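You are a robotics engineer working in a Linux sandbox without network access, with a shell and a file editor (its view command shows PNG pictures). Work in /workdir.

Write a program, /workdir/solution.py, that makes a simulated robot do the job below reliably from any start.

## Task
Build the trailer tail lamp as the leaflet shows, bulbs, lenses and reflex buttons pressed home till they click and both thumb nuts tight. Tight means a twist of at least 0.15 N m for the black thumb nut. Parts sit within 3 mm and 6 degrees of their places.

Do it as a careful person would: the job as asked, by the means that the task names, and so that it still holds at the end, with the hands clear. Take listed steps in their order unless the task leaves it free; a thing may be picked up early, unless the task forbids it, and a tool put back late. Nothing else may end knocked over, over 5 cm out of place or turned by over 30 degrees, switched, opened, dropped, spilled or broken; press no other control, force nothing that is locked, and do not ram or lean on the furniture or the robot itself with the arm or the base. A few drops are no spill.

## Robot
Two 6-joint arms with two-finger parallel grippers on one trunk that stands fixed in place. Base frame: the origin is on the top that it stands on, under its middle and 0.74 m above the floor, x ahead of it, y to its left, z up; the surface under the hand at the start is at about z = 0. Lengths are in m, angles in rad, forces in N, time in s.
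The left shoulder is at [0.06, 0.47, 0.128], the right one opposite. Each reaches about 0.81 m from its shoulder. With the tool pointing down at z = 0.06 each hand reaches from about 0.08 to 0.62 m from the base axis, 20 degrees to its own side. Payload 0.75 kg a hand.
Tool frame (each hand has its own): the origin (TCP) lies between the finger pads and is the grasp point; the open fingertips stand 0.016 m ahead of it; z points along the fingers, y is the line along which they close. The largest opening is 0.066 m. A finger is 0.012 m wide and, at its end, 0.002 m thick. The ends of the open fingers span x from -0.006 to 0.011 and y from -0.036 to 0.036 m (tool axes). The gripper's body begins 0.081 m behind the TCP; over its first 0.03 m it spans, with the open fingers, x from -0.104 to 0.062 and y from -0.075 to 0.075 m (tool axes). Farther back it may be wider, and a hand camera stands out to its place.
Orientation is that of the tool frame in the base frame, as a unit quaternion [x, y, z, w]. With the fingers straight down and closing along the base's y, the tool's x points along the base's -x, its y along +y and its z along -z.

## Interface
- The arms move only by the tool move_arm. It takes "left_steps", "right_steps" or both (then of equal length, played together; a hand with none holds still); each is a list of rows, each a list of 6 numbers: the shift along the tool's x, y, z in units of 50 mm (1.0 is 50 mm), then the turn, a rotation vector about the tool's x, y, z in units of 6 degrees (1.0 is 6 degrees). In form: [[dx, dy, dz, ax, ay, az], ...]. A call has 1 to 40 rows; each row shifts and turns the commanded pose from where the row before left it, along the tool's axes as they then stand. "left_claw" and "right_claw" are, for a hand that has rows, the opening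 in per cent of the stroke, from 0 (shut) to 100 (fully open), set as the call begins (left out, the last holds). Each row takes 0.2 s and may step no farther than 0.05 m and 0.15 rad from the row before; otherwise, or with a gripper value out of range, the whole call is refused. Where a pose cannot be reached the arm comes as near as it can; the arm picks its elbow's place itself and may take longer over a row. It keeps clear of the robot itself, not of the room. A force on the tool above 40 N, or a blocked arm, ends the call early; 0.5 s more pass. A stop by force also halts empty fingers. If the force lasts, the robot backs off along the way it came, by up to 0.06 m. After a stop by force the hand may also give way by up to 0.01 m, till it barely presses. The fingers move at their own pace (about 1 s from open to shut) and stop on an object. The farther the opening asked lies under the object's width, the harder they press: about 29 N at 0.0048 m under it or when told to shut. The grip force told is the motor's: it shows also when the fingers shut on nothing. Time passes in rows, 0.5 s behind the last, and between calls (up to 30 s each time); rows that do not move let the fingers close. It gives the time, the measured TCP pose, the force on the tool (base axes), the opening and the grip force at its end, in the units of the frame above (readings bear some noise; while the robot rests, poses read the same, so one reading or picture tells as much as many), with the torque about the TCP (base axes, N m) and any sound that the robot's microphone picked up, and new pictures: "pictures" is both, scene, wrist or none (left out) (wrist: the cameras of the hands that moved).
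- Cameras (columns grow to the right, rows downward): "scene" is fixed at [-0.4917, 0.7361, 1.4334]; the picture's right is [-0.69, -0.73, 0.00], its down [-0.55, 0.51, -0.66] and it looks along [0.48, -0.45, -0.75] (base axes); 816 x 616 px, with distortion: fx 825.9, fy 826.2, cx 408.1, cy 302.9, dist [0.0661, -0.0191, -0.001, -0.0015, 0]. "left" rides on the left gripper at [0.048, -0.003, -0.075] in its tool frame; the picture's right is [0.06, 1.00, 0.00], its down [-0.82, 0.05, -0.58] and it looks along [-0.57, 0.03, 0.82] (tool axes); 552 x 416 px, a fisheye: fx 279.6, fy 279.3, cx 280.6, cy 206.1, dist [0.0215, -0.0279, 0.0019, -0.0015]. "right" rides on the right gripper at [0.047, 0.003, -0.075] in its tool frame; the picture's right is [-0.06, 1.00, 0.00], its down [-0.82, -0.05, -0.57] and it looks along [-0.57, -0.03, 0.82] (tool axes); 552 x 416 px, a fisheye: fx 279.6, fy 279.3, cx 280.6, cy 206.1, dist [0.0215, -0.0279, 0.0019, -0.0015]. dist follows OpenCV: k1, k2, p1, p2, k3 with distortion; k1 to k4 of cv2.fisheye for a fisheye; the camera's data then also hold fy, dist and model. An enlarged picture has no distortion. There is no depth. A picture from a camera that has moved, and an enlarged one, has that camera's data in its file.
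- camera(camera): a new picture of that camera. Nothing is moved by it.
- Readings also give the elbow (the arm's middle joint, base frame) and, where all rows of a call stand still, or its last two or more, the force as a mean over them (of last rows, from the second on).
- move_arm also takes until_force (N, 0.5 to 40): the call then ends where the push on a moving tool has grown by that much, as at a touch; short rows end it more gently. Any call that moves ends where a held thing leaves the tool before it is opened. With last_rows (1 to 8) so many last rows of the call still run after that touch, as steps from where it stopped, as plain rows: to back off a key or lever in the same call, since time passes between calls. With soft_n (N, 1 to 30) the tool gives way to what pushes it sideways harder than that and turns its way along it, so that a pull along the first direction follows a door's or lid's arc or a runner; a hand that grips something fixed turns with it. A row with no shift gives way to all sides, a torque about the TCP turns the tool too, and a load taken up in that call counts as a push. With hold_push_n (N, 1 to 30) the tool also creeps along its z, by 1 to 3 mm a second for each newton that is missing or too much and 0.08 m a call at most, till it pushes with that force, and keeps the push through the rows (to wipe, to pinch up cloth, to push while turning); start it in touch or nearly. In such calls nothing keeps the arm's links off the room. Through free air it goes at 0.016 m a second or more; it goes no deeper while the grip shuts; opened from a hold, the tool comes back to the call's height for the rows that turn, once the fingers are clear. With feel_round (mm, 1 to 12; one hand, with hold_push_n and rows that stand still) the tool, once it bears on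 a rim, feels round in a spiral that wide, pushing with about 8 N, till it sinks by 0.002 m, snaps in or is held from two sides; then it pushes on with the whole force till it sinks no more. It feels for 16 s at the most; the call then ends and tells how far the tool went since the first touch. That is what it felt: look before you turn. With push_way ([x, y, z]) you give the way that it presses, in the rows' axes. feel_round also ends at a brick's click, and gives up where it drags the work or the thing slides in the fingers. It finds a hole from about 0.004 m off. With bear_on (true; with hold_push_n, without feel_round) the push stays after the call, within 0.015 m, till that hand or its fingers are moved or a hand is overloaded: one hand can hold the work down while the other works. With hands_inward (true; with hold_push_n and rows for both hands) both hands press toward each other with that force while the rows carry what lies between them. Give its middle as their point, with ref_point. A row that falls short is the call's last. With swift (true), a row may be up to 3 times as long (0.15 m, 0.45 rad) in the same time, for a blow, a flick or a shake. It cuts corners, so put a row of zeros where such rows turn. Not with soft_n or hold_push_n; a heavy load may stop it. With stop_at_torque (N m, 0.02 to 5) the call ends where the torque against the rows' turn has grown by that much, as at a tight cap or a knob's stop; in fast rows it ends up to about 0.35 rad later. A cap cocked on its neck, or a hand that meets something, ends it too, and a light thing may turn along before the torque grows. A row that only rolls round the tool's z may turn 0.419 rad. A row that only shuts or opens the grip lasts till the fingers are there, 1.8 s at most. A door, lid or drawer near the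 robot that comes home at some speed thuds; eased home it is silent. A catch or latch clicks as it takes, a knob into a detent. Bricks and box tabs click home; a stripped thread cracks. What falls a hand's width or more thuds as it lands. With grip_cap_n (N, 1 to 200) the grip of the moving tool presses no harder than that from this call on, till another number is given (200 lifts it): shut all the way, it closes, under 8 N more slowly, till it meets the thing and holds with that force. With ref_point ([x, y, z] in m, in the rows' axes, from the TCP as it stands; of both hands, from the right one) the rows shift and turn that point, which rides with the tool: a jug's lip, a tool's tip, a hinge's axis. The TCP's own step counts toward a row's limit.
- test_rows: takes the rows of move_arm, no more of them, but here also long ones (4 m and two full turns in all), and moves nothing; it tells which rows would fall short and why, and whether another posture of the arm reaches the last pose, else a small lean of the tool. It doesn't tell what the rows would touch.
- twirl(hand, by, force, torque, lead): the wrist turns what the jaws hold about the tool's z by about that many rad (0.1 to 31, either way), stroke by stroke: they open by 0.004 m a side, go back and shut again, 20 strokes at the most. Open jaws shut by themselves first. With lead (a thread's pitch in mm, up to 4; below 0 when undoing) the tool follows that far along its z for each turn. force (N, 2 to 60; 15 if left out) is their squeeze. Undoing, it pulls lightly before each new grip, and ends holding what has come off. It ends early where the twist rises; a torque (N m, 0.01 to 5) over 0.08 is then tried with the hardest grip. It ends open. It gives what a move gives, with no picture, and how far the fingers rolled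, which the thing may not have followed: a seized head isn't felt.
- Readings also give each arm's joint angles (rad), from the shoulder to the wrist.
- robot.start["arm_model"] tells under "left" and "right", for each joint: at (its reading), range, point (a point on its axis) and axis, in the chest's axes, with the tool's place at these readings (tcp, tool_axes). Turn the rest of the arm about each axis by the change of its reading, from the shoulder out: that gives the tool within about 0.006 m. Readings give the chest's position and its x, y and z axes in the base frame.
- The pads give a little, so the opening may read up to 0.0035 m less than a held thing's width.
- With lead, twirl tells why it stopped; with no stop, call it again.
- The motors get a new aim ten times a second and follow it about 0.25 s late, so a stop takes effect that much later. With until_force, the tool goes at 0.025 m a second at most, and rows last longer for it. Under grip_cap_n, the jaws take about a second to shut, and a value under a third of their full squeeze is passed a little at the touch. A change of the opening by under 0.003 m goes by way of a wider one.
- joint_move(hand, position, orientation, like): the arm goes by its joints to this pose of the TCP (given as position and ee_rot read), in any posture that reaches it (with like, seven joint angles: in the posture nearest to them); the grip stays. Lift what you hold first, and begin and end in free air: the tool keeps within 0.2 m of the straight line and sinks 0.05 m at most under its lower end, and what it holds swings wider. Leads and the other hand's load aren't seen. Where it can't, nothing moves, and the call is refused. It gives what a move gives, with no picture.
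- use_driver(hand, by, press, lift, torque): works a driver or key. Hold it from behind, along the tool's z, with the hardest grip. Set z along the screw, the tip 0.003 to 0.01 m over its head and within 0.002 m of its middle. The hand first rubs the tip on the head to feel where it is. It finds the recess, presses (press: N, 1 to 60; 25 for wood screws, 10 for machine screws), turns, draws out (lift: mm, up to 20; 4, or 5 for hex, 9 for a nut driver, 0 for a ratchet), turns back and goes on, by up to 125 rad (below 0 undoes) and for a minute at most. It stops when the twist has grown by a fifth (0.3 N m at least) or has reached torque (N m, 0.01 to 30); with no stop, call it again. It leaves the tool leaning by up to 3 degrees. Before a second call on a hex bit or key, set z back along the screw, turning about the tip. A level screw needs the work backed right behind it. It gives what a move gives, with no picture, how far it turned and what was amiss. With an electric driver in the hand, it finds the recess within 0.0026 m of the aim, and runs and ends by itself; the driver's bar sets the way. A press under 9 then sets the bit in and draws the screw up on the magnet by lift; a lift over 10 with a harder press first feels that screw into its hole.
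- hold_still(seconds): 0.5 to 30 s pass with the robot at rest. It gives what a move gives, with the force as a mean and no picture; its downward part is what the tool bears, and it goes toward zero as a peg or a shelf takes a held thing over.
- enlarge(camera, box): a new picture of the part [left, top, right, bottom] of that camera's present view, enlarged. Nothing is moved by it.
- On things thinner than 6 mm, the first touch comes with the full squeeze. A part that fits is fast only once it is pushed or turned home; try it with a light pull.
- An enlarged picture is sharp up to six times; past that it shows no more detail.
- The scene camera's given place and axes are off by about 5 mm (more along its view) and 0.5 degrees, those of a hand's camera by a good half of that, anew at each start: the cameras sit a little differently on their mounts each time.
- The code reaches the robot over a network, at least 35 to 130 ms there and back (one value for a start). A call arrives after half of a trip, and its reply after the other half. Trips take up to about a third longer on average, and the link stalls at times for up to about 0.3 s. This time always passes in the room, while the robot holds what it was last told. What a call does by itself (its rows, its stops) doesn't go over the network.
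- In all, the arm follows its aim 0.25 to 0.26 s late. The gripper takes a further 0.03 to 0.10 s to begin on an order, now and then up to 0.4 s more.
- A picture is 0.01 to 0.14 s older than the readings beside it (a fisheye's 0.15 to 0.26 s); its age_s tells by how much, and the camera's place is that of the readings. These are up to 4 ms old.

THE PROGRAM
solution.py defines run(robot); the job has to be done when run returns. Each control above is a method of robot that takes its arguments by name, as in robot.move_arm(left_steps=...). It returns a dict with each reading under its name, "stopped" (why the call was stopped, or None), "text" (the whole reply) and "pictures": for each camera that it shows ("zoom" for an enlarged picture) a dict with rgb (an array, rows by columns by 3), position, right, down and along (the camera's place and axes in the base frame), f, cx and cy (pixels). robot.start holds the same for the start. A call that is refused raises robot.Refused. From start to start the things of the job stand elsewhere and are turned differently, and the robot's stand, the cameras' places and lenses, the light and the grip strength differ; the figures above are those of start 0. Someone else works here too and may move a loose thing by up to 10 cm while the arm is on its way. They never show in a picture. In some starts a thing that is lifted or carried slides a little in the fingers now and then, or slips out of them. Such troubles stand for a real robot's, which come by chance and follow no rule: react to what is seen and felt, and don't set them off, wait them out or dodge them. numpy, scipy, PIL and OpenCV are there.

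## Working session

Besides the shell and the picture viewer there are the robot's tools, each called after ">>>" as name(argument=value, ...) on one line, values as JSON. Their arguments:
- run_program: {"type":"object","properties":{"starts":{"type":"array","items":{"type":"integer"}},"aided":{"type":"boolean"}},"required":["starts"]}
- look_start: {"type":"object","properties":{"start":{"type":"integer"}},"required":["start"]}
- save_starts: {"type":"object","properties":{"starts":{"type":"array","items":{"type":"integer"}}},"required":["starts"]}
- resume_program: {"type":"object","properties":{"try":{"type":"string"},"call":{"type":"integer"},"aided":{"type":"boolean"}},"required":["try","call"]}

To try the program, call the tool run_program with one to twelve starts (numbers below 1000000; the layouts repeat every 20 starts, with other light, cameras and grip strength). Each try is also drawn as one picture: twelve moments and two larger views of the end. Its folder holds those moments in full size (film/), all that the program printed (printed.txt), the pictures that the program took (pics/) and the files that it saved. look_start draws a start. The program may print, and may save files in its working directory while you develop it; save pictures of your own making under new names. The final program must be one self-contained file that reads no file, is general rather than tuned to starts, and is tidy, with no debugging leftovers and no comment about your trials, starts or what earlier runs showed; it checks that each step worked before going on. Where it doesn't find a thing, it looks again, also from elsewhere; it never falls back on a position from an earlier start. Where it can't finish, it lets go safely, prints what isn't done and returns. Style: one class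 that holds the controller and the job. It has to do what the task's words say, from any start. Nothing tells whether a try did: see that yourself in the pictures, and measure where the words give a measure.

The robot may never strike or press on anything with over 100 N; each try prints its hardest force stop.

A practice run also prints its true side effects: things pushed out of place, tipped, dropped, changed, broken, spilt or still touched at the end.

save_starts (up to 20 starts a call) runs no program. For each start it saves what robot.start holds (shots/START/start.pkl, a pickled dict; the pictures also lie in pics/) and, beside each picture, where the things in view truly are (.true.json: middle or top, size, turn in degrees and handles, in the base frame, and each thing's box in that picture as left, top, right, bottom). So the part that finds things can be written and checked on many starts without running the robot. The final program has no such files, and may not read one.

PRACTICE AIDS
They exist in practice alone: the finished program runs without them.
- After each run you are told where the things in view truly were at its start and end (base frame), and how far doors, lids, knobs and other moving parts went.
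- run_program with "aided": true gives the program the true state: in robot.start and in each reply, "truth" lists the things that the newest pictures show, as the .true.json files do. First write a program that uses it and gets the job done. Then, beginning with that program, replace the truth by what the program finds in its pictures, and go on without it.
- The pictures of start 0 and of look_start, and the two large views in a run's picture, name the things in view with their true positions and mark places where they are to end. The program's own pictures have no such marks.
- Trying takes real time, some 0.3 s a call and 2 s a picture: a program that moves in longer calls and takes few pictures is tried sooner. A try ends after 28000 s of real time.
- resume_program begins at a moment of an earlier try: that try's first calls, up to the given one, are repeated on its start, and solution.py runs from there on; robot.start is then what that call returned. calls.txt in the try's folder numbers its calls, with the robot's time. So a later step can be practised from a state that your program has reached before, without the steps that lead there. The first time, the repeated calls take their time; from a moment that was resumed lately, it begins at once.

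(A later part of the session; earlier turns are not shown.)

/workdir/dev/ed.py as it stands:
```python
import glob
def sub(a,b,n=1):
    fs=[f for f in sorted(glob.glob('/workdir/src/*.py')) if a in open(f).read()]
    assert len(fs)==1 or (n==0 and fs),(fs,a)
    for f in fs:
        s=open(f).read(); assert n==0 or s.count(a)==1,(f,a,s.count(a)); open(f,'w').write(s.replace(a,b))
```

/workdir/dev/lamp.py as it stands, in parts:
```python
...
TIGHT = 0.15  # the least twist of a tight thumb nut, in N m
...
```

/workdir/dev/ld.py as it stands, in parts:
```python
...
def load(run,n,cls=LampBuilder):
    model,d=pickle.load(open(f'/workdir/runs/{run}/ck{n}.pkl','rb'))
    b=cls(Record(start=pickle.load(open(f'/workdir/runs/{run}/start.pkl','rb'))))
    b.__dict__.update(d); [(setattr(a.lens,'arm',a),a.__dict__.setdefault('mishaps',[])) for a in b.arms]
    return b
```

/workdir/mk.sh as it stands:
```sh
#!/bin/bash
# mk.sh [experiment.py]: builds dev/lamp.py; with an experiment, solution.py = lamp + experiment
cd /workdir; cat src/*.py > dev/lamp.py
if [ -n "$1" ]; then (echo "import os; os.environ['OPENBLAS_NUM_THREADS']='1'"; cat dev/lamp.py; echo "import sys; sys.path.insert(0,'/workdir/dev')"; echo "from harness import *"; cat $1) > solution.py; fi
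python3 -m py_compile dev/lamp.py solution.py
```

>>> resume_program(try="046_start263", call=467)

```text
start 263: the program ran to its end; ended at 1213 s after 335 calls; force stops 0; side effects: none; picture: runs/047_start263/film.png
truly, at the start (base frame, m): silver reflector bowl middle [0.181, 0.281, 0.019], turned 92.0 degrees; silver reflector bowl middle [0.38, 0.272, 0.019], turned -17.0 degrees; silver reflector bowl middle [0.271, 0.396, 0.019], turned -145.0 degrees; lamp bezel middle [0.225, 0.015, 0.023], turned -90.0 degrees; orange bulb middle [0.447, 0.192, 0.028], turned 1.0 degrees; amber lens middle [0.242, -0.186, 0.031], turned -128.0 degrees; red bulb middle [0.489, 0.426, 0.019], turned -77.0 degrees; red lens middle [0.367, -0.357, 0.031], turned 99.0 degrees; white bulb middle [0.396, 0.199, 0.028], turned 95.0 degrees; frosted white lens middle [0.441, -0.182, 0.031], turned -77.0 degrees; black thumb nut middle [0.477, -0.117, 0.017], turned -95.0 degrees; red reflex button middle [0.485, 0.33, 0.019], turned -22.0 degrees; black thumb nut middle [0.311, -0.162, 0.017], turned -95.0 degrees; red reflex button middle [0.15, 0.193, 0.01], turned 15.0 degrees; tail lamp housing middle [0.35, 0.015, 0.032], turned -90.0 degrees; tail lamp job board middle [0.325, 0.015, 0.011], turned -90.0 degrees
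truly, at the end (base frame, m): lamp bezel middle [0.375, 0.014, 0.039], turned -90.0 degrees; amber lens middle [0.375, 0.086, 0.055], turned -111.0 degrees; red lens middle [0.375, 0.014, 0.055], turned 141.0 degrees; frosted white lens middle [0.375, -0.058, 0.055], turned -66.0 degrees; black thumb nut middle [0.375, 0.135, 0.049], turned -166.0 degrees; red reflex button middle [0.311, 0.13, 0.028], turned -44.0 degrees; black thumb nut middle [0.375, -0.107, 0.049], turned -152.0 degrees; red reflex button middle [0.311, -0.102, 0.028], turned -171.0 degrees
The lamp is built.
```

```bash
cd /workdir; ls runs | tail -3; grep -v "stroke (1.2" runs/047_start263/trace.txt | cut -c1-170; grep -c "stroke (1.2" runs/047_start263/trace.txt
```

```text
046_start295
046_start90
047_start263
467 == advance ('nut', 'left') t=584 real 0
472   lamp [0.4 0.4 -0.1] yaw -0.03 0.85 from [-4.5 9.1] calls 5
477   lower 35:(-1.0 0.4 35.1 F3) 20:(0.1 0.9 21.3 F3) 8:(0.1 0.3 8.7 F3) 0:(-0.5 -0.9 -0.1 F4)
544 == advance ('nut', 'left') t=754 real 339
552   inspect right [128.4 -132.4 15.4] -> nut/black [126.9 -131.7 18.6] t1 0.85 
552   plan nut/black left right 5.5 lean 1 roll 8 str 0.557 -> spot [-92.0 -4.0 9.0] t0 lean 0 roll -18 str 0.533
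555   lower 47:(0.2 -0.1 46.8 F4) 37:(-0.7 0.4 36.9 F3)
557   last look [0.0 -0.0 -0.6] 0.77
560   lower 22:(0.7 -0.8 22.8 F3) 9:(0.2 -0.2 9.6 F3) 0:(-0.3 -0.2 0.2 F2)
562   picked, opening 0.0239
565   grip [1.1 0.0 9.0] moved [-0.2 0.2 0.4] [0.1 -0.5 0.0] 0.88 0.88 0.86 0.55
569   lower 40:(1.2 -0.3 40.1 F4) 20:(-0.5 0.7 19.5 F2) 7:(0.3 0.7 6.8 F4) -2:(0.4 1.2 1.1 F13)
572 == advance ('nut', 'left') t=792 real 376
580   inspect left [-91.5 -2.8 17.8] -> nut/black [-91.0 -3.3 18.6] t0 0.89 
580   plan nut/black left left 0.1 lean 0 roll 7 str 0.511 -> SEAT lean 0 roll -24 str 0.483
583   lower 47:(-0.2 0.9 47.0 F4) 37:(-0.1 0.6 36.6 F4)
585   last look [0.0 0.3 -0.2] 0.83
588   lower 22:(0.0 0.4 22.0 F3) 9:(0.2 -0.5 8.3 F3) 0:(0.5 -0.6 -0.3 F3)
590   picked, opening 0.0239
593   lamp [0.1 -0.4 0.1] yaw 0.13 0.86 from [14.4 -48.2] calls 3
594   grip [2.7 0.0 9.7] moved [-0.3 0.6 0.1] [0.1 0.1 -0.0] 0.85 0.85 0.84 0.45
600   lower 34:(-1.1 0.1 33.8 F2) 21:(-0.7 -0.3 22.1 F4) 12:(-0.3 0.6 12.9 F3) 3:(0.1 1.0 3.1 F3) -2:(0.3 1.4 1.6 F17)
605   seat nut/black True 0.62 [0.6 0.5 1.5] t5 | 0.62 [0.6 0.9 2.3] t5 | 0.35 [0.3 0.8 14.7] t3
605 == advance ('nut', 'left') t=835 real 426
610   lamp [0.1 -0.7 0.0] yaw 0.09 0.89 from [4.0 -6.9] calls 5
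615   lower 35:(-0.1 0.8 35.9 F3) 20:(-0.7 0.3 19.7 F2) 8:(0.4 -0.4 8.0 F2) 0:(-0.3 -0.7 0.1 F3)
684 == advance ('nut', 'left') t=1007 real 893
689   lamp [0.8 -0.8 -0.0] yaw -0.04 0.87 from [-51.9 -32.3] calls 5
694   lower 35:(-0.7 -0.7 35.3 F4) 20:(-1.0 0.0 20.4 F3) 8:(-0.7 0.1 8.2 F3) 0:(-0.3 0.5 0.0 F4)
696   stroke (0.75, 9)  T 0.05 [-0.5 0.4 -0.1] 2 
698   stroke (0.75, 9)  T 0.03 [-0.2 0.7 0.3] 2 
700   stroke (0.75, 9)  T 0.03 [-0.2 0.3 0.2] 2 
702   stroke (0.75, 9)  T 0.21 [0.2 0.4 0.2] 2 
704   stroke (0.75, 18)  T 0.31 [-0.8 -1.2 0.7] 2 
706   stroke (0.75, 18)  T 0.32 [-0.4 -1.6 0.7] 2 
708   stroke (0.75, 18)  T 0.35 [-0.4 -0.5 1.3] 2 
716   lamp [1.0 -0.4 0.0] yaw 0.02 0.87 from [-3.9 7.7] calls 5
721   lower 35:(-0.0 -0.4 35.4 F3) 20:(0.6 -0.5 20.5 F4) 8:(0.0 -0.4 7.7 F3) 0:(1.3 0.0 0.8 F4)
723   stroke (0.75, 9)  T 0.06 [0.6 0.1 0.3] 2 
725   stroke (0.75, 9)  T 0.07 [0.1 -0.1 0.3] 2 
727   stroke (0.75, 9)  T 0.14 [0.6 0.3 0.3] 2 
729   stroke (0.75, 18)  T 0.31 [0.4 -0.2 0.5] 2 
731   stroke (0.75, 18)  T 0.37 [0.8 -0.1 1.3] 2 
733   stroke (0.75, 18)  T 0.34 [0.6 0.3 1.3] 2 
736 == advance ('button', 'left') t=1119 real 1149
744   inspect left [135.6 314.8 17.7] -> button/red [135.4 315.2 19.3] t0 0.91 
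744   plan button/red left left 0.0 lean 0 roll -0 str 0.465 -> SEAT lean 0 roll 13 str 0.440
747   lower 47:(-0.7 -0.0 47.4 F3) 37:(-0.3 0.1 38.2 F4)
749   last look [-0.0 0.2 0.0] 0.96
752   lower 22:(-0.2 -0.4 22.6 F4) 9:(-0.1 -0.4 8.5 F3) 0:(0.2 -0.4 0.6 F4)
754   picked, opening 0.0325
757   lamp [0.8 -0.8 0.1] yaw 0.06 0.83 from [39.8 -30.4] calls 3
758   grip [2.2 0.0 10.9] moved [0.4 0.4 0.7] [0.1 -2.0 0.0] 0.95 0.96 0.95 0.94
763   HEARD snap
763   lower 32:(0.1 0.7 32.0 F2) 19:(0.8 0.1 18.6 F2) 10:(0.2 0.0 9.9 F3) -2:(0.5 0.2 -0.1 F6)
768   seat button/red True 0.97 [0.5 0.1 0.2] t1 | 0.98 [0.5 0.1 0.3] t0 | 0.30 [1.3 0.0 15.6] t1
768 == advance ('button', 'right') t=1160 real 1210
776   inspect left [-199.8 178.0 8.9] -> button/red [-199.2 178.4 11.0] t29 0.91 
776   plan button/red right left 9.1 lean 11 roll -137 str 0.297 -> SEAT lean 20 roll 29 str 0.572
779   lower 47:(-4.1 -4.9 47.6 F4) 37:(-3.9 -3.6 37.8 F3)
781   last look [-0.7 -0.7 -0.1] 0.91
784   lower 22:(-1.8 -2.6 23.5 F4) 9:(-0.7 -1.7 10.8 F4) 0:(-0.2 -0.4 1.7 F3)
786   picked, opening 0.0325
789   lamp [1.0 -0.7 0.6] yaw 0.14 0.79 from [-19.0 5.9] calls 3
790   grip [1.1 0.0 11.9] moved [-1.6 0.8 2.0] [0.0 -4.1 -0.0] 0.67 0.67 0.67 0.57
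795   HEARD snap
795   lower 32:(-0.8 -0.6 30.1 F2) 19:(0.0 -0.5 18.9 F0) 10:(0.1 0.3 8.4 F0) -2:(1.5 -0.7 -1.4 F8)
800   seat button/red True 0.97 [0.1 -0.1 0.2] t0 | 0.97 [0.1 -0.1 0.2] t0 | 0.27 [0.5 -0.5 11.6] t1
60
```

```bash
cd /workdir/dev; cat > w1.py <<'E'
from harness import *
import glob
for run in sorted(glob.glob('/workdir/runs/046_*')+glob.glob('/workdir/runs/036_*')):
    f=open(run+'/calls.pkl','rb'); pickle.load(f); D={}
    try:
        while 1:
            n,k,r=pickle.load(f)
            if n!='move_arm' or isinstance(r,str): continue
            for a in('left','right'):
                rows=k.get(a+'_steps')
                if rows and k.get(a+'_claw')==0.0 and len(rows)>8 and abs(sum(x[5] for x in rows))>5:
                    key=(a,'free' if abs(sum(x[5] for x in rows))>9 else 'tight')
                    if k.get('grip_cap_n',200)==200: D.setdefault(key,[]).append((r[a+'_torque'][2],r[a+'_grasp_force'],r[a+'_opening']*1000))
    except EOFError: pass
    print(run[-12:],' | '.join('%s F%.0f free %.3f±%.3f tight %s gap %.1f'%(a[0],np.median(np.array(D[a,'free'])[:,1]),np.mean(np.array(D[a,'free'])[:28,0]),np.std(np.array(D[a,'free'])[:28,0]),np.array(D.get((a,'tight'),[(0,0,0)]))[:,0],np.array(D.get((a,'tight'),[(0,0,0)]))[:,2].mean()) for a in('left','right') if (a,'free') in D))
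E
python3 w1.py
```

```text
/036_start61 l F33 free 0.050±0.026 tight [0.29 0.31 0.3  0.28] gap 23.9 | r F33 free 0.054±0.029 tight [0.39 0.4  0.37 0.38] gap 23.8
/036_start62 
/036_start63 l F33 free 0.045±0.020 tight [0.31 0.25 0.32 0.31] gap 23.7 | r F33 free 0.037±0.029 tight [0.33 0.25 0.26 0.23] gap 23.7
/036_start64 l F27 free 0.049±0.029 tight [0.25 0.28 0.39 0.34] gap 23.9 | r F27 free 0.060±0.028 tight [0.33 0.34 0.31 0.36] gap 23.9
/036_start66 l F33 free 0.055±0.023 tight [0.25 0.33 0.37 0.32] gap 23.8 | r F33 free 0.043±0.028 tight [0.25 0.22 0.26 0.27] gap 23.8
/036_start68 l F21 free 0.037±0.031 tight [0.21 0.22 0.24 0.23] gap 24.0 | r F21 free 0.048±0.028 tight [0.18 0.17 0.16 0.25] gap 24.0
/036_start70 l F33 free 0.049±0.018 tight [0.28 0.29 0.33 0.34] gap 23.8 | r F33 free 0.058±0.029 tight [0.27 0.26 0.25 0.28] gap 23.8
/036_start72 l F25 free 0.051±0.024 tight [0.24 0.22 0.16 0.24] gap 24.0 | r F25 free 0.048±0.032 tight [0.19 0.22 0.23 0.25] gap 24.0
/036_start73 l F33 free 0.037±0.036 tight [0.33 0.39 0.35 0.36] gap 23.9 | r F33 free 0.060±0.031 tight [0.29 0.29 0.26 0.27] gap 23.8
/036_start75 l F33 free 0.052±0.019 tight [0.3  0.37 0.35 0.36] gap 23.7 | r F33 free 0.040±0.020 tight [0.31 0.32 0.3  0.31] gap 23.8
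/036_start76 l F32 free 0.034±0.021 tight [0.27 0.32 0.35 0.35] gap 23.8 | r F32 free 0.049±0.028 tight [0.26 0.22 0.25 0.19] gap 23.8
046_start207 l F33 free 0.051±0.018 tight [0.25 0.36 0.34 0.36] gap 23.6 | r F33 free 0.036±0.026 tight [0.37 0.38 0.3  0.33] gap 23.8
046_start208 l F33 free 0.042±0.028 tight [0.26 0.37 0.37 0.3 ] gap 23.8 | r F33 free 0.058±0.025 tight [0.32 0.34 0.29 0.36] gap 23.8
046_start225 l F33 free 0.033±0.031 tight [0.3  0.29 0.37 0.33] gap 23.7 | r F33 free 0.043±0.024 tight [0.21 0.25 0.27 0.32] gap 23.8
046_start226 l F33 free 0.048±0.029 tight [0.32 0.42 0.37 0.36] gap 23.6 | r F33 free 0.043±0.026 tight [0.29 0.26 0.37 0.34] gap 23.8
046_start263 l F33 free 0.053±0.032 tight [0.43 0.34 0.38 0.36] gap 23.6 | r F33 free 0.032±0.025 tight [0.36 0.38 0.33 0.34] gap 23.7
046_start284 l F33 free 0.050±0.027 tight [0.26 0.38 0.4  0.38] gap 23.8 | r F33 free 0.064±0.018 tight [0.42 0.37 0.36 0.34] gap 23.9
046_start295 l F31 free 0.052±0.015 tight [0.27 0.3  0.28 0.29] gap 23.8 | r F31 free 0.064±0.020 tight [0.3  0.27 0.31 0.28] gap 23.7
/046_start90 l F23 free 0.042±0.023 tight [0.22 0.2  0.21 0.16] gap 24.0 | r F23 free 0.028±0.026 tight [0.22 0.25 0.25 0.26] gap 23.8
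```

```bash
cd /workdir; ls -d runs/03[0-5]*; for r in runs/033* runs/034* runs/035*; do echo == $r; cat $r/printed.txt | head -50; grep stroke $r/trace.txt | tail -14; done 2>/dev/null | cut -c1-200 | head -170; cat exp/n.py
```

```text
runs/030_start3
runs/030_start5
runs/031_start5
runs/032_start41
runs/032_start42
runs/032_start45
runs/032_start47
runs/032_start49
runs/032_start51
runs/032_start52
runs/032_start54
runs/033_start2
runs/034_start45
runs/035_start45
== runs/033_start2
[0.17 0.02 0.14] dict_keys(['stopped', 'text', 'every row is in reach', 'pictures']) every row is in reach
[ 0.17 -0.09  0.02] dict_keys(['stopped', 'text', 'every row is in reach', 'pictures']) every row is in reach
[0.17 0.02 0.14] dict_keys(['stopped', 'text', 'every row is in reach', 'pictures']) every row is in reach
[ 0.08 -0.11  0.14] dict_keys(['stopped', 'text', 'every row is in reach', 'pictures']) every row is in reach
[ 0.06 -0.01  0.02] dict_keys(['stopped', 'text', 'right hand would fall short', 'pictures']) right hand would fall short: row 3 (row 3: the arm would meet the robot's body; short by 0.033 m and 0.035
[0.03 0.07 0.02] dict_keys(['stopped', 'text', 'right hand would fall short', 'pictures']) right hand would fall short: row 3 (row 3: the arm would meet the robot's body; short by 0.058 m and 0.244 ra
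[ 0.11 -0.16  0.02] dict_keys(['stopped', 'text', 'every row is in reach', 'pictures']) every row is in reach
[ 0.15 -0.03  0.14] dict_keys(['stopped', 'text', 'every row is in reach', 'pictures']) every row is in reach
[0.09 0.02 0.14] dict_keys(['stopped', 'text', 'every row is in reach', 'pictures']) every row is in reach
[ 0.08 -0.17  0.14] dict_keys(['stopped', 'text', 'every row is in reach', 'pictures']) every row is in reach
[ 0.05 -0.05  0.02] dict_keys(['stopped', 'text', 'right hand would fall short', 'pictures']) right hand would fall short: row 3 (row 3: the arm would meet the robot's body; short by 0.038 m and 0.105
== runs/034_start45
The lamp is built.
686   stroke (0.6, 7)  T 0.18 [-0.5 0.0 -0.4] 2 -91/41 158/41
688   stroke (0.6, 15)  T 0.15 [0.1 -0.6 0.2] 2 -95/41 158/41
690   stroke (0.6, 15)  T 0.16 [0.1 -1.1 0.6] 2 -96/41 158/41
692   stroke (0.6, 15)  T 0.19 [-0.2 -0.2 0.6] 2 -98/41 158/41
707   stroke (0.6, 7)  T 0.17 [-0.0 -1.2 0.3] 2 -98/41 144/41
709   stroke (0.6, 15)  T 0.21 [0.8 -0.8 1.6] 2 -98/41 142/41
711   stroke (0.6, 15)  T 0.22 [1.1 -0.0 2.0] 2 -98/41 141/41
713   stroke (0.6, 15)  T 0.19 [0.1 0.2 1.9] 2 -98/41 140/41
== runs/035_start45
('nut', 'left') [{'centre': [0.324, 0.136, 0.049], 'yaw': -60.0, 'tilt': 0, 'foot_top_z': [0.041, 0.057]}, {'centre': [0.324, -0.106, 0.049], 'yaw': 158.0, 'tilt': 0, 'foot_top_z': [0.041, 0.057]}]
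stroke 0
  0.06 q6 -0.262 T 0.01 F [1.1, -3.1, 0.4] o 31.5 g 0.1 -60/41 158/41 
  0.12 q6 -0.319 T -0.03 F [0.3, -0.8, -1.2] o 31.5 g 0.1 -60/41 158/41 
  0.18 q6 -0.377 T 0.01 F [1.5, -2.4, 0.0] o 31.5 g 0.0 -60/41 158/41 
  0.24 q6 -0.443 T 0.01 F [1.2, -2.3, -0.4] o 31.5 g 0.1 -60/41 158/41 
  0.30 q6 -0.503 T 0.06 F [1.0, -3.1, 1.1] o 31.5 g 0.1 -60/41 158/41 
stroke 1
  0.06 q6 -0.253 T 0.09 F [-0.3, -1.2, 0.0] o 24.1 g 23.2 -63/41 158/41 
  0.12 q6 -0.311 T 0.09 F [0.4, -2.1, 0.0] o 24.1 g 22.7 -66/41 158/41 
  0.18 q6 -0.368 T 0.11 F [0.8, -1.4, -1.2] o 24.1 g 22.7 -69/41 158/41 
  0.24 q6 -0.433 T 0.15 F [0.4, -0.8, 0.1] o 24.1 g 23.0 -72/41 158/41 
  0.30 q6 -0.487 T 0.13 F [0.0, -0.5, -0.9] o 24.1 g 22.8 -75/41 158/41 
  0.36 q6 -0.546 T 0.14 F [-0.2, -1.7, 0.1] o 24.1 g 23.2 -78/41 158/41 snap
  0.42 q6 -0.606 T 0.14 F [1.1, -1.5, 0.6] o 24.1 g 23.1 -81/41 158/41 
  0.48 q6 -0.663 T 0.17 F [-2.7, 2.2, 0.2] o 23.8 g 22.9 -83/41 158/41 
  0.54 q6 -0.728 T 0.16 F [-2.7, 1.1, -0.3] o 23.8 g 23.1 -85/41 158/41 
  0.60 q6 -0.785 T 0.22 F [-1.2, -0.1, 1.1] o 23.8 g 22.7 -87/41 158/41 
  0.66 q6 -0.840 T 0.24 F [-1.8, 1.7, -0.2] o 23.8 g 23.2 -89/41 158/41 
  0.72 q6 -0.901 T 0.23 F [-2.8, 1.4, 0.8] o 23.8 g 22.7 -91/41 158/41 
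  0.78 q6 -0.958 T 0.23 F [-2.5, 1.5, 0.0] o 23.8 g 23.2 -92/41 158/41 
  0.84 q6 -1.019 T 0.28 F [-3.2, 1.7, -0.2] o 23.8 g 22.7 -94/41 158/41 
  0.90 q6 -1.077 T 0.25 F [-3.1, 2.1, -0.3] o 24.1 g 23.3 -94/41 158/41 
stroke 2
  0.06 q6 -0.248 T 0.13 F [1.4, -0.4, -0.3] o 24.1 g 22.9 -94/41 158/41 
  0.12 q6 -0.304 T 0.16 F [0.5, -0.9, 0.3] o 24.1 g 23.2 -94/41 158/41 
  0.18 q6 -0.365 T 0.17 F [0.9, -0.5, -1.2] o 24.1 g 23.1 -94/41 158/41 
  0.24 q6 -0.426 T 0.23 F [0.5, -1.6, 0.5] o 23.8 g 22.9 -95/41 158/41 
  0.30 q6 -0.483 T 0.23 F [-1.8, 1.1, -0.5] o 23.8 g 23.4 -95/41 158/41 
  0.36 q6 -0.539 T 0.27 F [0.0, -1.9, 0.0] o 23.8 g 23.1 -95/41 158/41 
  0.42 q6 -0.600 T 0.29 F [-0.2, -1.4, -0.1] o 23.8 g 22.6 -96/41 158/41 
  0.48 q6 -0.656 T 0.30 F [-0.8, 0.5, 0.4] o 24.1 g 23.1 -96/41 158/41 
  0.54 q6 -0.724 T 0.23 F [1.5, -2.3, 0.9] o 24.1 g 22.8 -96/41 158/41 
  0.60 q6 -0.777 T 0.22 F [-0.8, -1.0, -0.4] o 24.1 g 23.1 -97/41 158/41 
  0.66 q6 -0.841 T 0.24 F [0.0, -1.8, 0.3] o 24.1 g 22.6 -97/41 158/41 
  0.72 q6 -0.902 T 0.19 F [-0.2, -1.4, -0.4] o 24.1 g 23.1 -97/41 158/41 
  0.78 q6 -0.962 T 0.23 F [-2.6, 2.1, -0.5] o 23.8 g 23.1 -97/41 158/41 
  0.84 q6 -1.016 T 0.24 F [-2.5, 0.2, -0.6] o 23.8 g 23.0 -97/41 158/41 
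  0.90 q6 -1.077 T 0.27 F [-3.7, 2.2, -0.3] o 23.8 g 23.2 -98/41 158/41 
stroke 3
  0.06 q6 -0.244 T 0.17 F [2.5, -3.3, 1.3] o 24.1 g 23.3 -98/41 158/41 
  0.12 q6 -0.307 T 0.17 F [-0.5, 2.8, 0.2] o 24.1 g 23.1 -98/41 158/41 
  0.18 q6 -0.367 T 0.17 F [0.6, -2.6, 2.2] o 24.1 g 23.0 -98/41 158/41 
  0.24 q6 -0.424 T 0.18 F [-0.9, 0.4, -0.5] o 24.1 g 22.9 -99/41 158/41 
  0.30 q6 -0.489 T 0.22 F [0.6, -2.6, 0.2] o 23.8 g 23.6 -99/41 158/41 
  0.36 q6 -0.538 T 0.25 F [0.1, -1.9, -0.4] o 23.8 g 22.9 -99/41 158/41 
  0.42 q6 -0.597 T 0.25 F [0.0, 0.0, 1.6] o 23.8 g 23.3 -99/41 158/41 
  0.48 q6 -0.658 T 0.24 F [-0.6, -1.4, -0.4] o 23.8 g 23.4 -99/41 158/41 
  0.54 q6 -0.724 T 0.24 F [-0.4, 2.4, 0.2] o 24.1 g 23.4 -100/41 158/41 
  0.60 q6 -0.780 T 0.21 F [1.9, -2.3, -0.3] o 24.1 g 23.3 -100/41 158/41 
def run(robot):
    import tracer; b=tracer.start(LampBuilder,robot,('032_start45',676))
    for a in b.arms: a.synced=False
    nuts=[t for t in b.things if t.kind=='nut']
    def yaw():
        L=b.reply.get('truth') or []; L=L['things'] if isinstance(L,dict) else L
        return [{k:v for k,v in t.items() if k not in('box','size','name')} for t in L if 'nut' in t['name']]
    for nut in nuts:
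        arm,tool=b.reach_nut(nut,0.9,0.002)
        print(nut.slot,yaw())
        for k,gap in enumerate((0.0316,0.0,0.0,0.0)):
            b.glide(arm,tool); start=b.resting_aim(arm,b.solve(arm,tool))
            b.play(arm,[start]*4,gap)
            print('stroke',k)
            for a in np.arange(1,16 if k else 6)*0.06:
                b.play(arm,b.rolled(start,[a]))
                r=b.reply; print('  %.2f q6 %.3f T %.2f F %s o %.1f g %.1f'%(a,r[arm.name+'_joint angles'][6],r[arm.name+'_torque'][2],r[arm.name+'_wrist_force'],r[arm.name+'_opening']*1000,r[arm.name+'_grasp_force']),b.tr('nut'),r.get('heard') or '')
            b.play(arm,b.rolled(start,[a,a,a*.75,a/2,a/4,0]),0.0316)
        b.let_go(arm,'nut')
```

```bash
cd /workdir; PYTHONPATH=dev python3 - <<'E'
from ed import sub
sub('''        twists = [0.0] * 4
        while not nut.done and len(twists) < 24:
''','''        twists = [0.0] * 8
        while not nut.done and len(twists) < 32:
''')
sub('''            nut.done = min(twists[-4:]) > 0.1 and np.mean(twists[-4:]) > TIGHT + 0.025
''','''            nut.done = any(min(twists[-count:]) > 0.1 and np.mean(twists[-count:]) > TIGHT + margin
                           for count, margin in ((4, 0.09), (8, 0.025)))
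''')
E
./mk.sh; cp dev/lamp.py solution.py; cp dev/lamp.py dev/v2.py; diff dev/v1.py solution.py; md5sum solution.py; awk 'length>120' solution.py | wc -l; grep -n "open(\|import \|pickle\|truth" solution.py; python3 -m pyflakes solution.py 2>&1 | head -3
```

```text
28d27
< HARDEST, LIGHTEST = 200, 7  # limits for the grip, in N; the first is no limit at all
30c29
< FREE_TURN = 34.5  # how far a thumb nut turns from the stud's tip till it is nearly down, in rad
---
> FREE_TURN = 35.5  # how far a thumb nut turns from the stud's tip till it is nearly down, in rad
92c91
<            "mat": (75, 110, 90), "red": (190, 40, 45), "orange": (215, 125, 35),
---
>            "mat": (84, 110, 96), "red": (190, 40, 45), "orange": (215, 125, 35),
112c111
<         self.detours = list(DETOURS)
---
>         self.detours = {kind: list(DETOURS) for kind in STEPS}
164c163,164
<             sightings=[], mishaps=[], held=None, grip=None, way_back=None, gain=1.0, parked=False, synced=False)
---
>             sightings=[], mishaps=[], held=None, grip=None, way_back=None, parked=False, synced=False,
>             gain=1.0, cast_votes={"wood": 1.0, "mat": 1.0})
534a535,545
>     @staticmethod
>     def colour_cast(view, pixels):
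>         """The tinge of a view's camera: the one under which it has shown the most of both board and mat."""
>         votes = view.arm.cast_votes
>         for ground in votes if view.dist is not None else ():
>             red, green, blue = np.log(pixels / COLOURS[ground]).T
>             counts = np.histogram2d(red - green, blue - green, 61, [(-0.305, 0.305)] * 2)[0]
>             votes[ground] += cv2.GaussianBlur(counts, (0, 0), 2.0)
>         blue, red = cv2.minMaxLoc(votes["wood"] * votes["mat"])[3]
>         return np.exp([red / 100 - 0.3, 0.0, blue / 100 - 0.3])
> 
538c549
<         red, green, blue = pixels.T
---
>         red, green, blue = (pixels / self.colour_cast(view, pixels)).T
1385c1396,1397
<         self.search()
---
>         for kind in STEPS:
>             self.search(kind)
1465,1466c1477,1478
<     def search(self):
<         """Looks for missing parts: round the places where they were last, then all over the table."""
---
>     def search(self, kind):
>         """Looks for missing parts round the places where they were last; for those of a kind, everywhere."""
1479,1480c1491,1492
<             if self.missing() and self.detours:
<                 shift = self.detours.pop(0)
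---
>             if kind in dict(self.missing()) and self.detours[kind]:
>                 shift = self.detours[kind].pop(0)
1717c1729
<     def stroke(self, arm, nut, tool, angle, rows, squeeze=HARDEST, push=False):
---
>     def stroke(self, arm, nut, tool, angle, rows, push=False):
1726,1727c1738
<         forth = np.r_[np.zeros(2 if squeeze == HARDEST else 7), np.linspace(0.0, angle, rows + 1), angle]
<         whole = self.play(arm, self.rolled(start, forth), 0.0, grip_cap_n=squeeze)
---
>         whole = self.play(arm, self.rolled(start, np.r_[0.0, 0.0, np.linspace(0.0, angle, rows + 1), angle]), 0.0)
1730c1741
<         if whole and abs(gap - width) < 0.004 and self.play(arm, back, width + 0.006, grip_cap_n=HARDEST):
---
>         if whole and abs(gap - width) < 0.004 and self.play(arm, back, width + 0.006):
1732d1742
<         self.play(arm, [arm.aim], grip_cap_n=HARDEST)
1739c1749
<         """Runs a nut down to the bezel, the last way with so light a grip that it clamps nothing yet."""
---
>         """Runs a nut down to just above the bezel, which would tip a lens if clamped at one end alone."""
1741,1743c1751,1752
<         while nut.turned < FREE_TURN + 5.0:
<             squeeze = HARDEST if nut.turned < FREE_TURN else LIGHTEST
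<             twist = self.stroke(arm, nut, tool, STROKE, 8, squeeze, push=nut.turned < 2.0)
---
>         while nut.turned < FREE_TURN:
>             twist = self.stroke(arm, nut, tool, STROKE, 8, push=nut.turned < 2.0)
1753,1754c1762,1763
<         twists = [0.0] * 4
<         while not nut.done and len(twists) < 24:
---
>         twists = [0.0] * 8
>         while not nut.done and len(twists) < 32:
1756c1765,1766
<             nut.done = min(twists[-4:]) > 0.1 and np.mean(twists[-4:]) > TIGHT + 0.025
---
>             nut.done = any(min(twists[-count:]) > 0.1 and np.mean(twists[-count:]) > TIGHT + margin
>                            for count, margin in ((4, 0.09), (8, 0.025)))
1808,1809c1818
<         if self.whereabouts or kind in dict(self.missing()):
<             self.search()
---
>         self.search(kind)
35364070536d4c8bfee1118f010b1cf6  solution.py
0
14:import itertools
15:from types import SimpleNamespace as Record
17:import cv2
18:import numpy as np
19:from scipy.spatial.transform import Rotation
python3.13: No module named pyflakes
```

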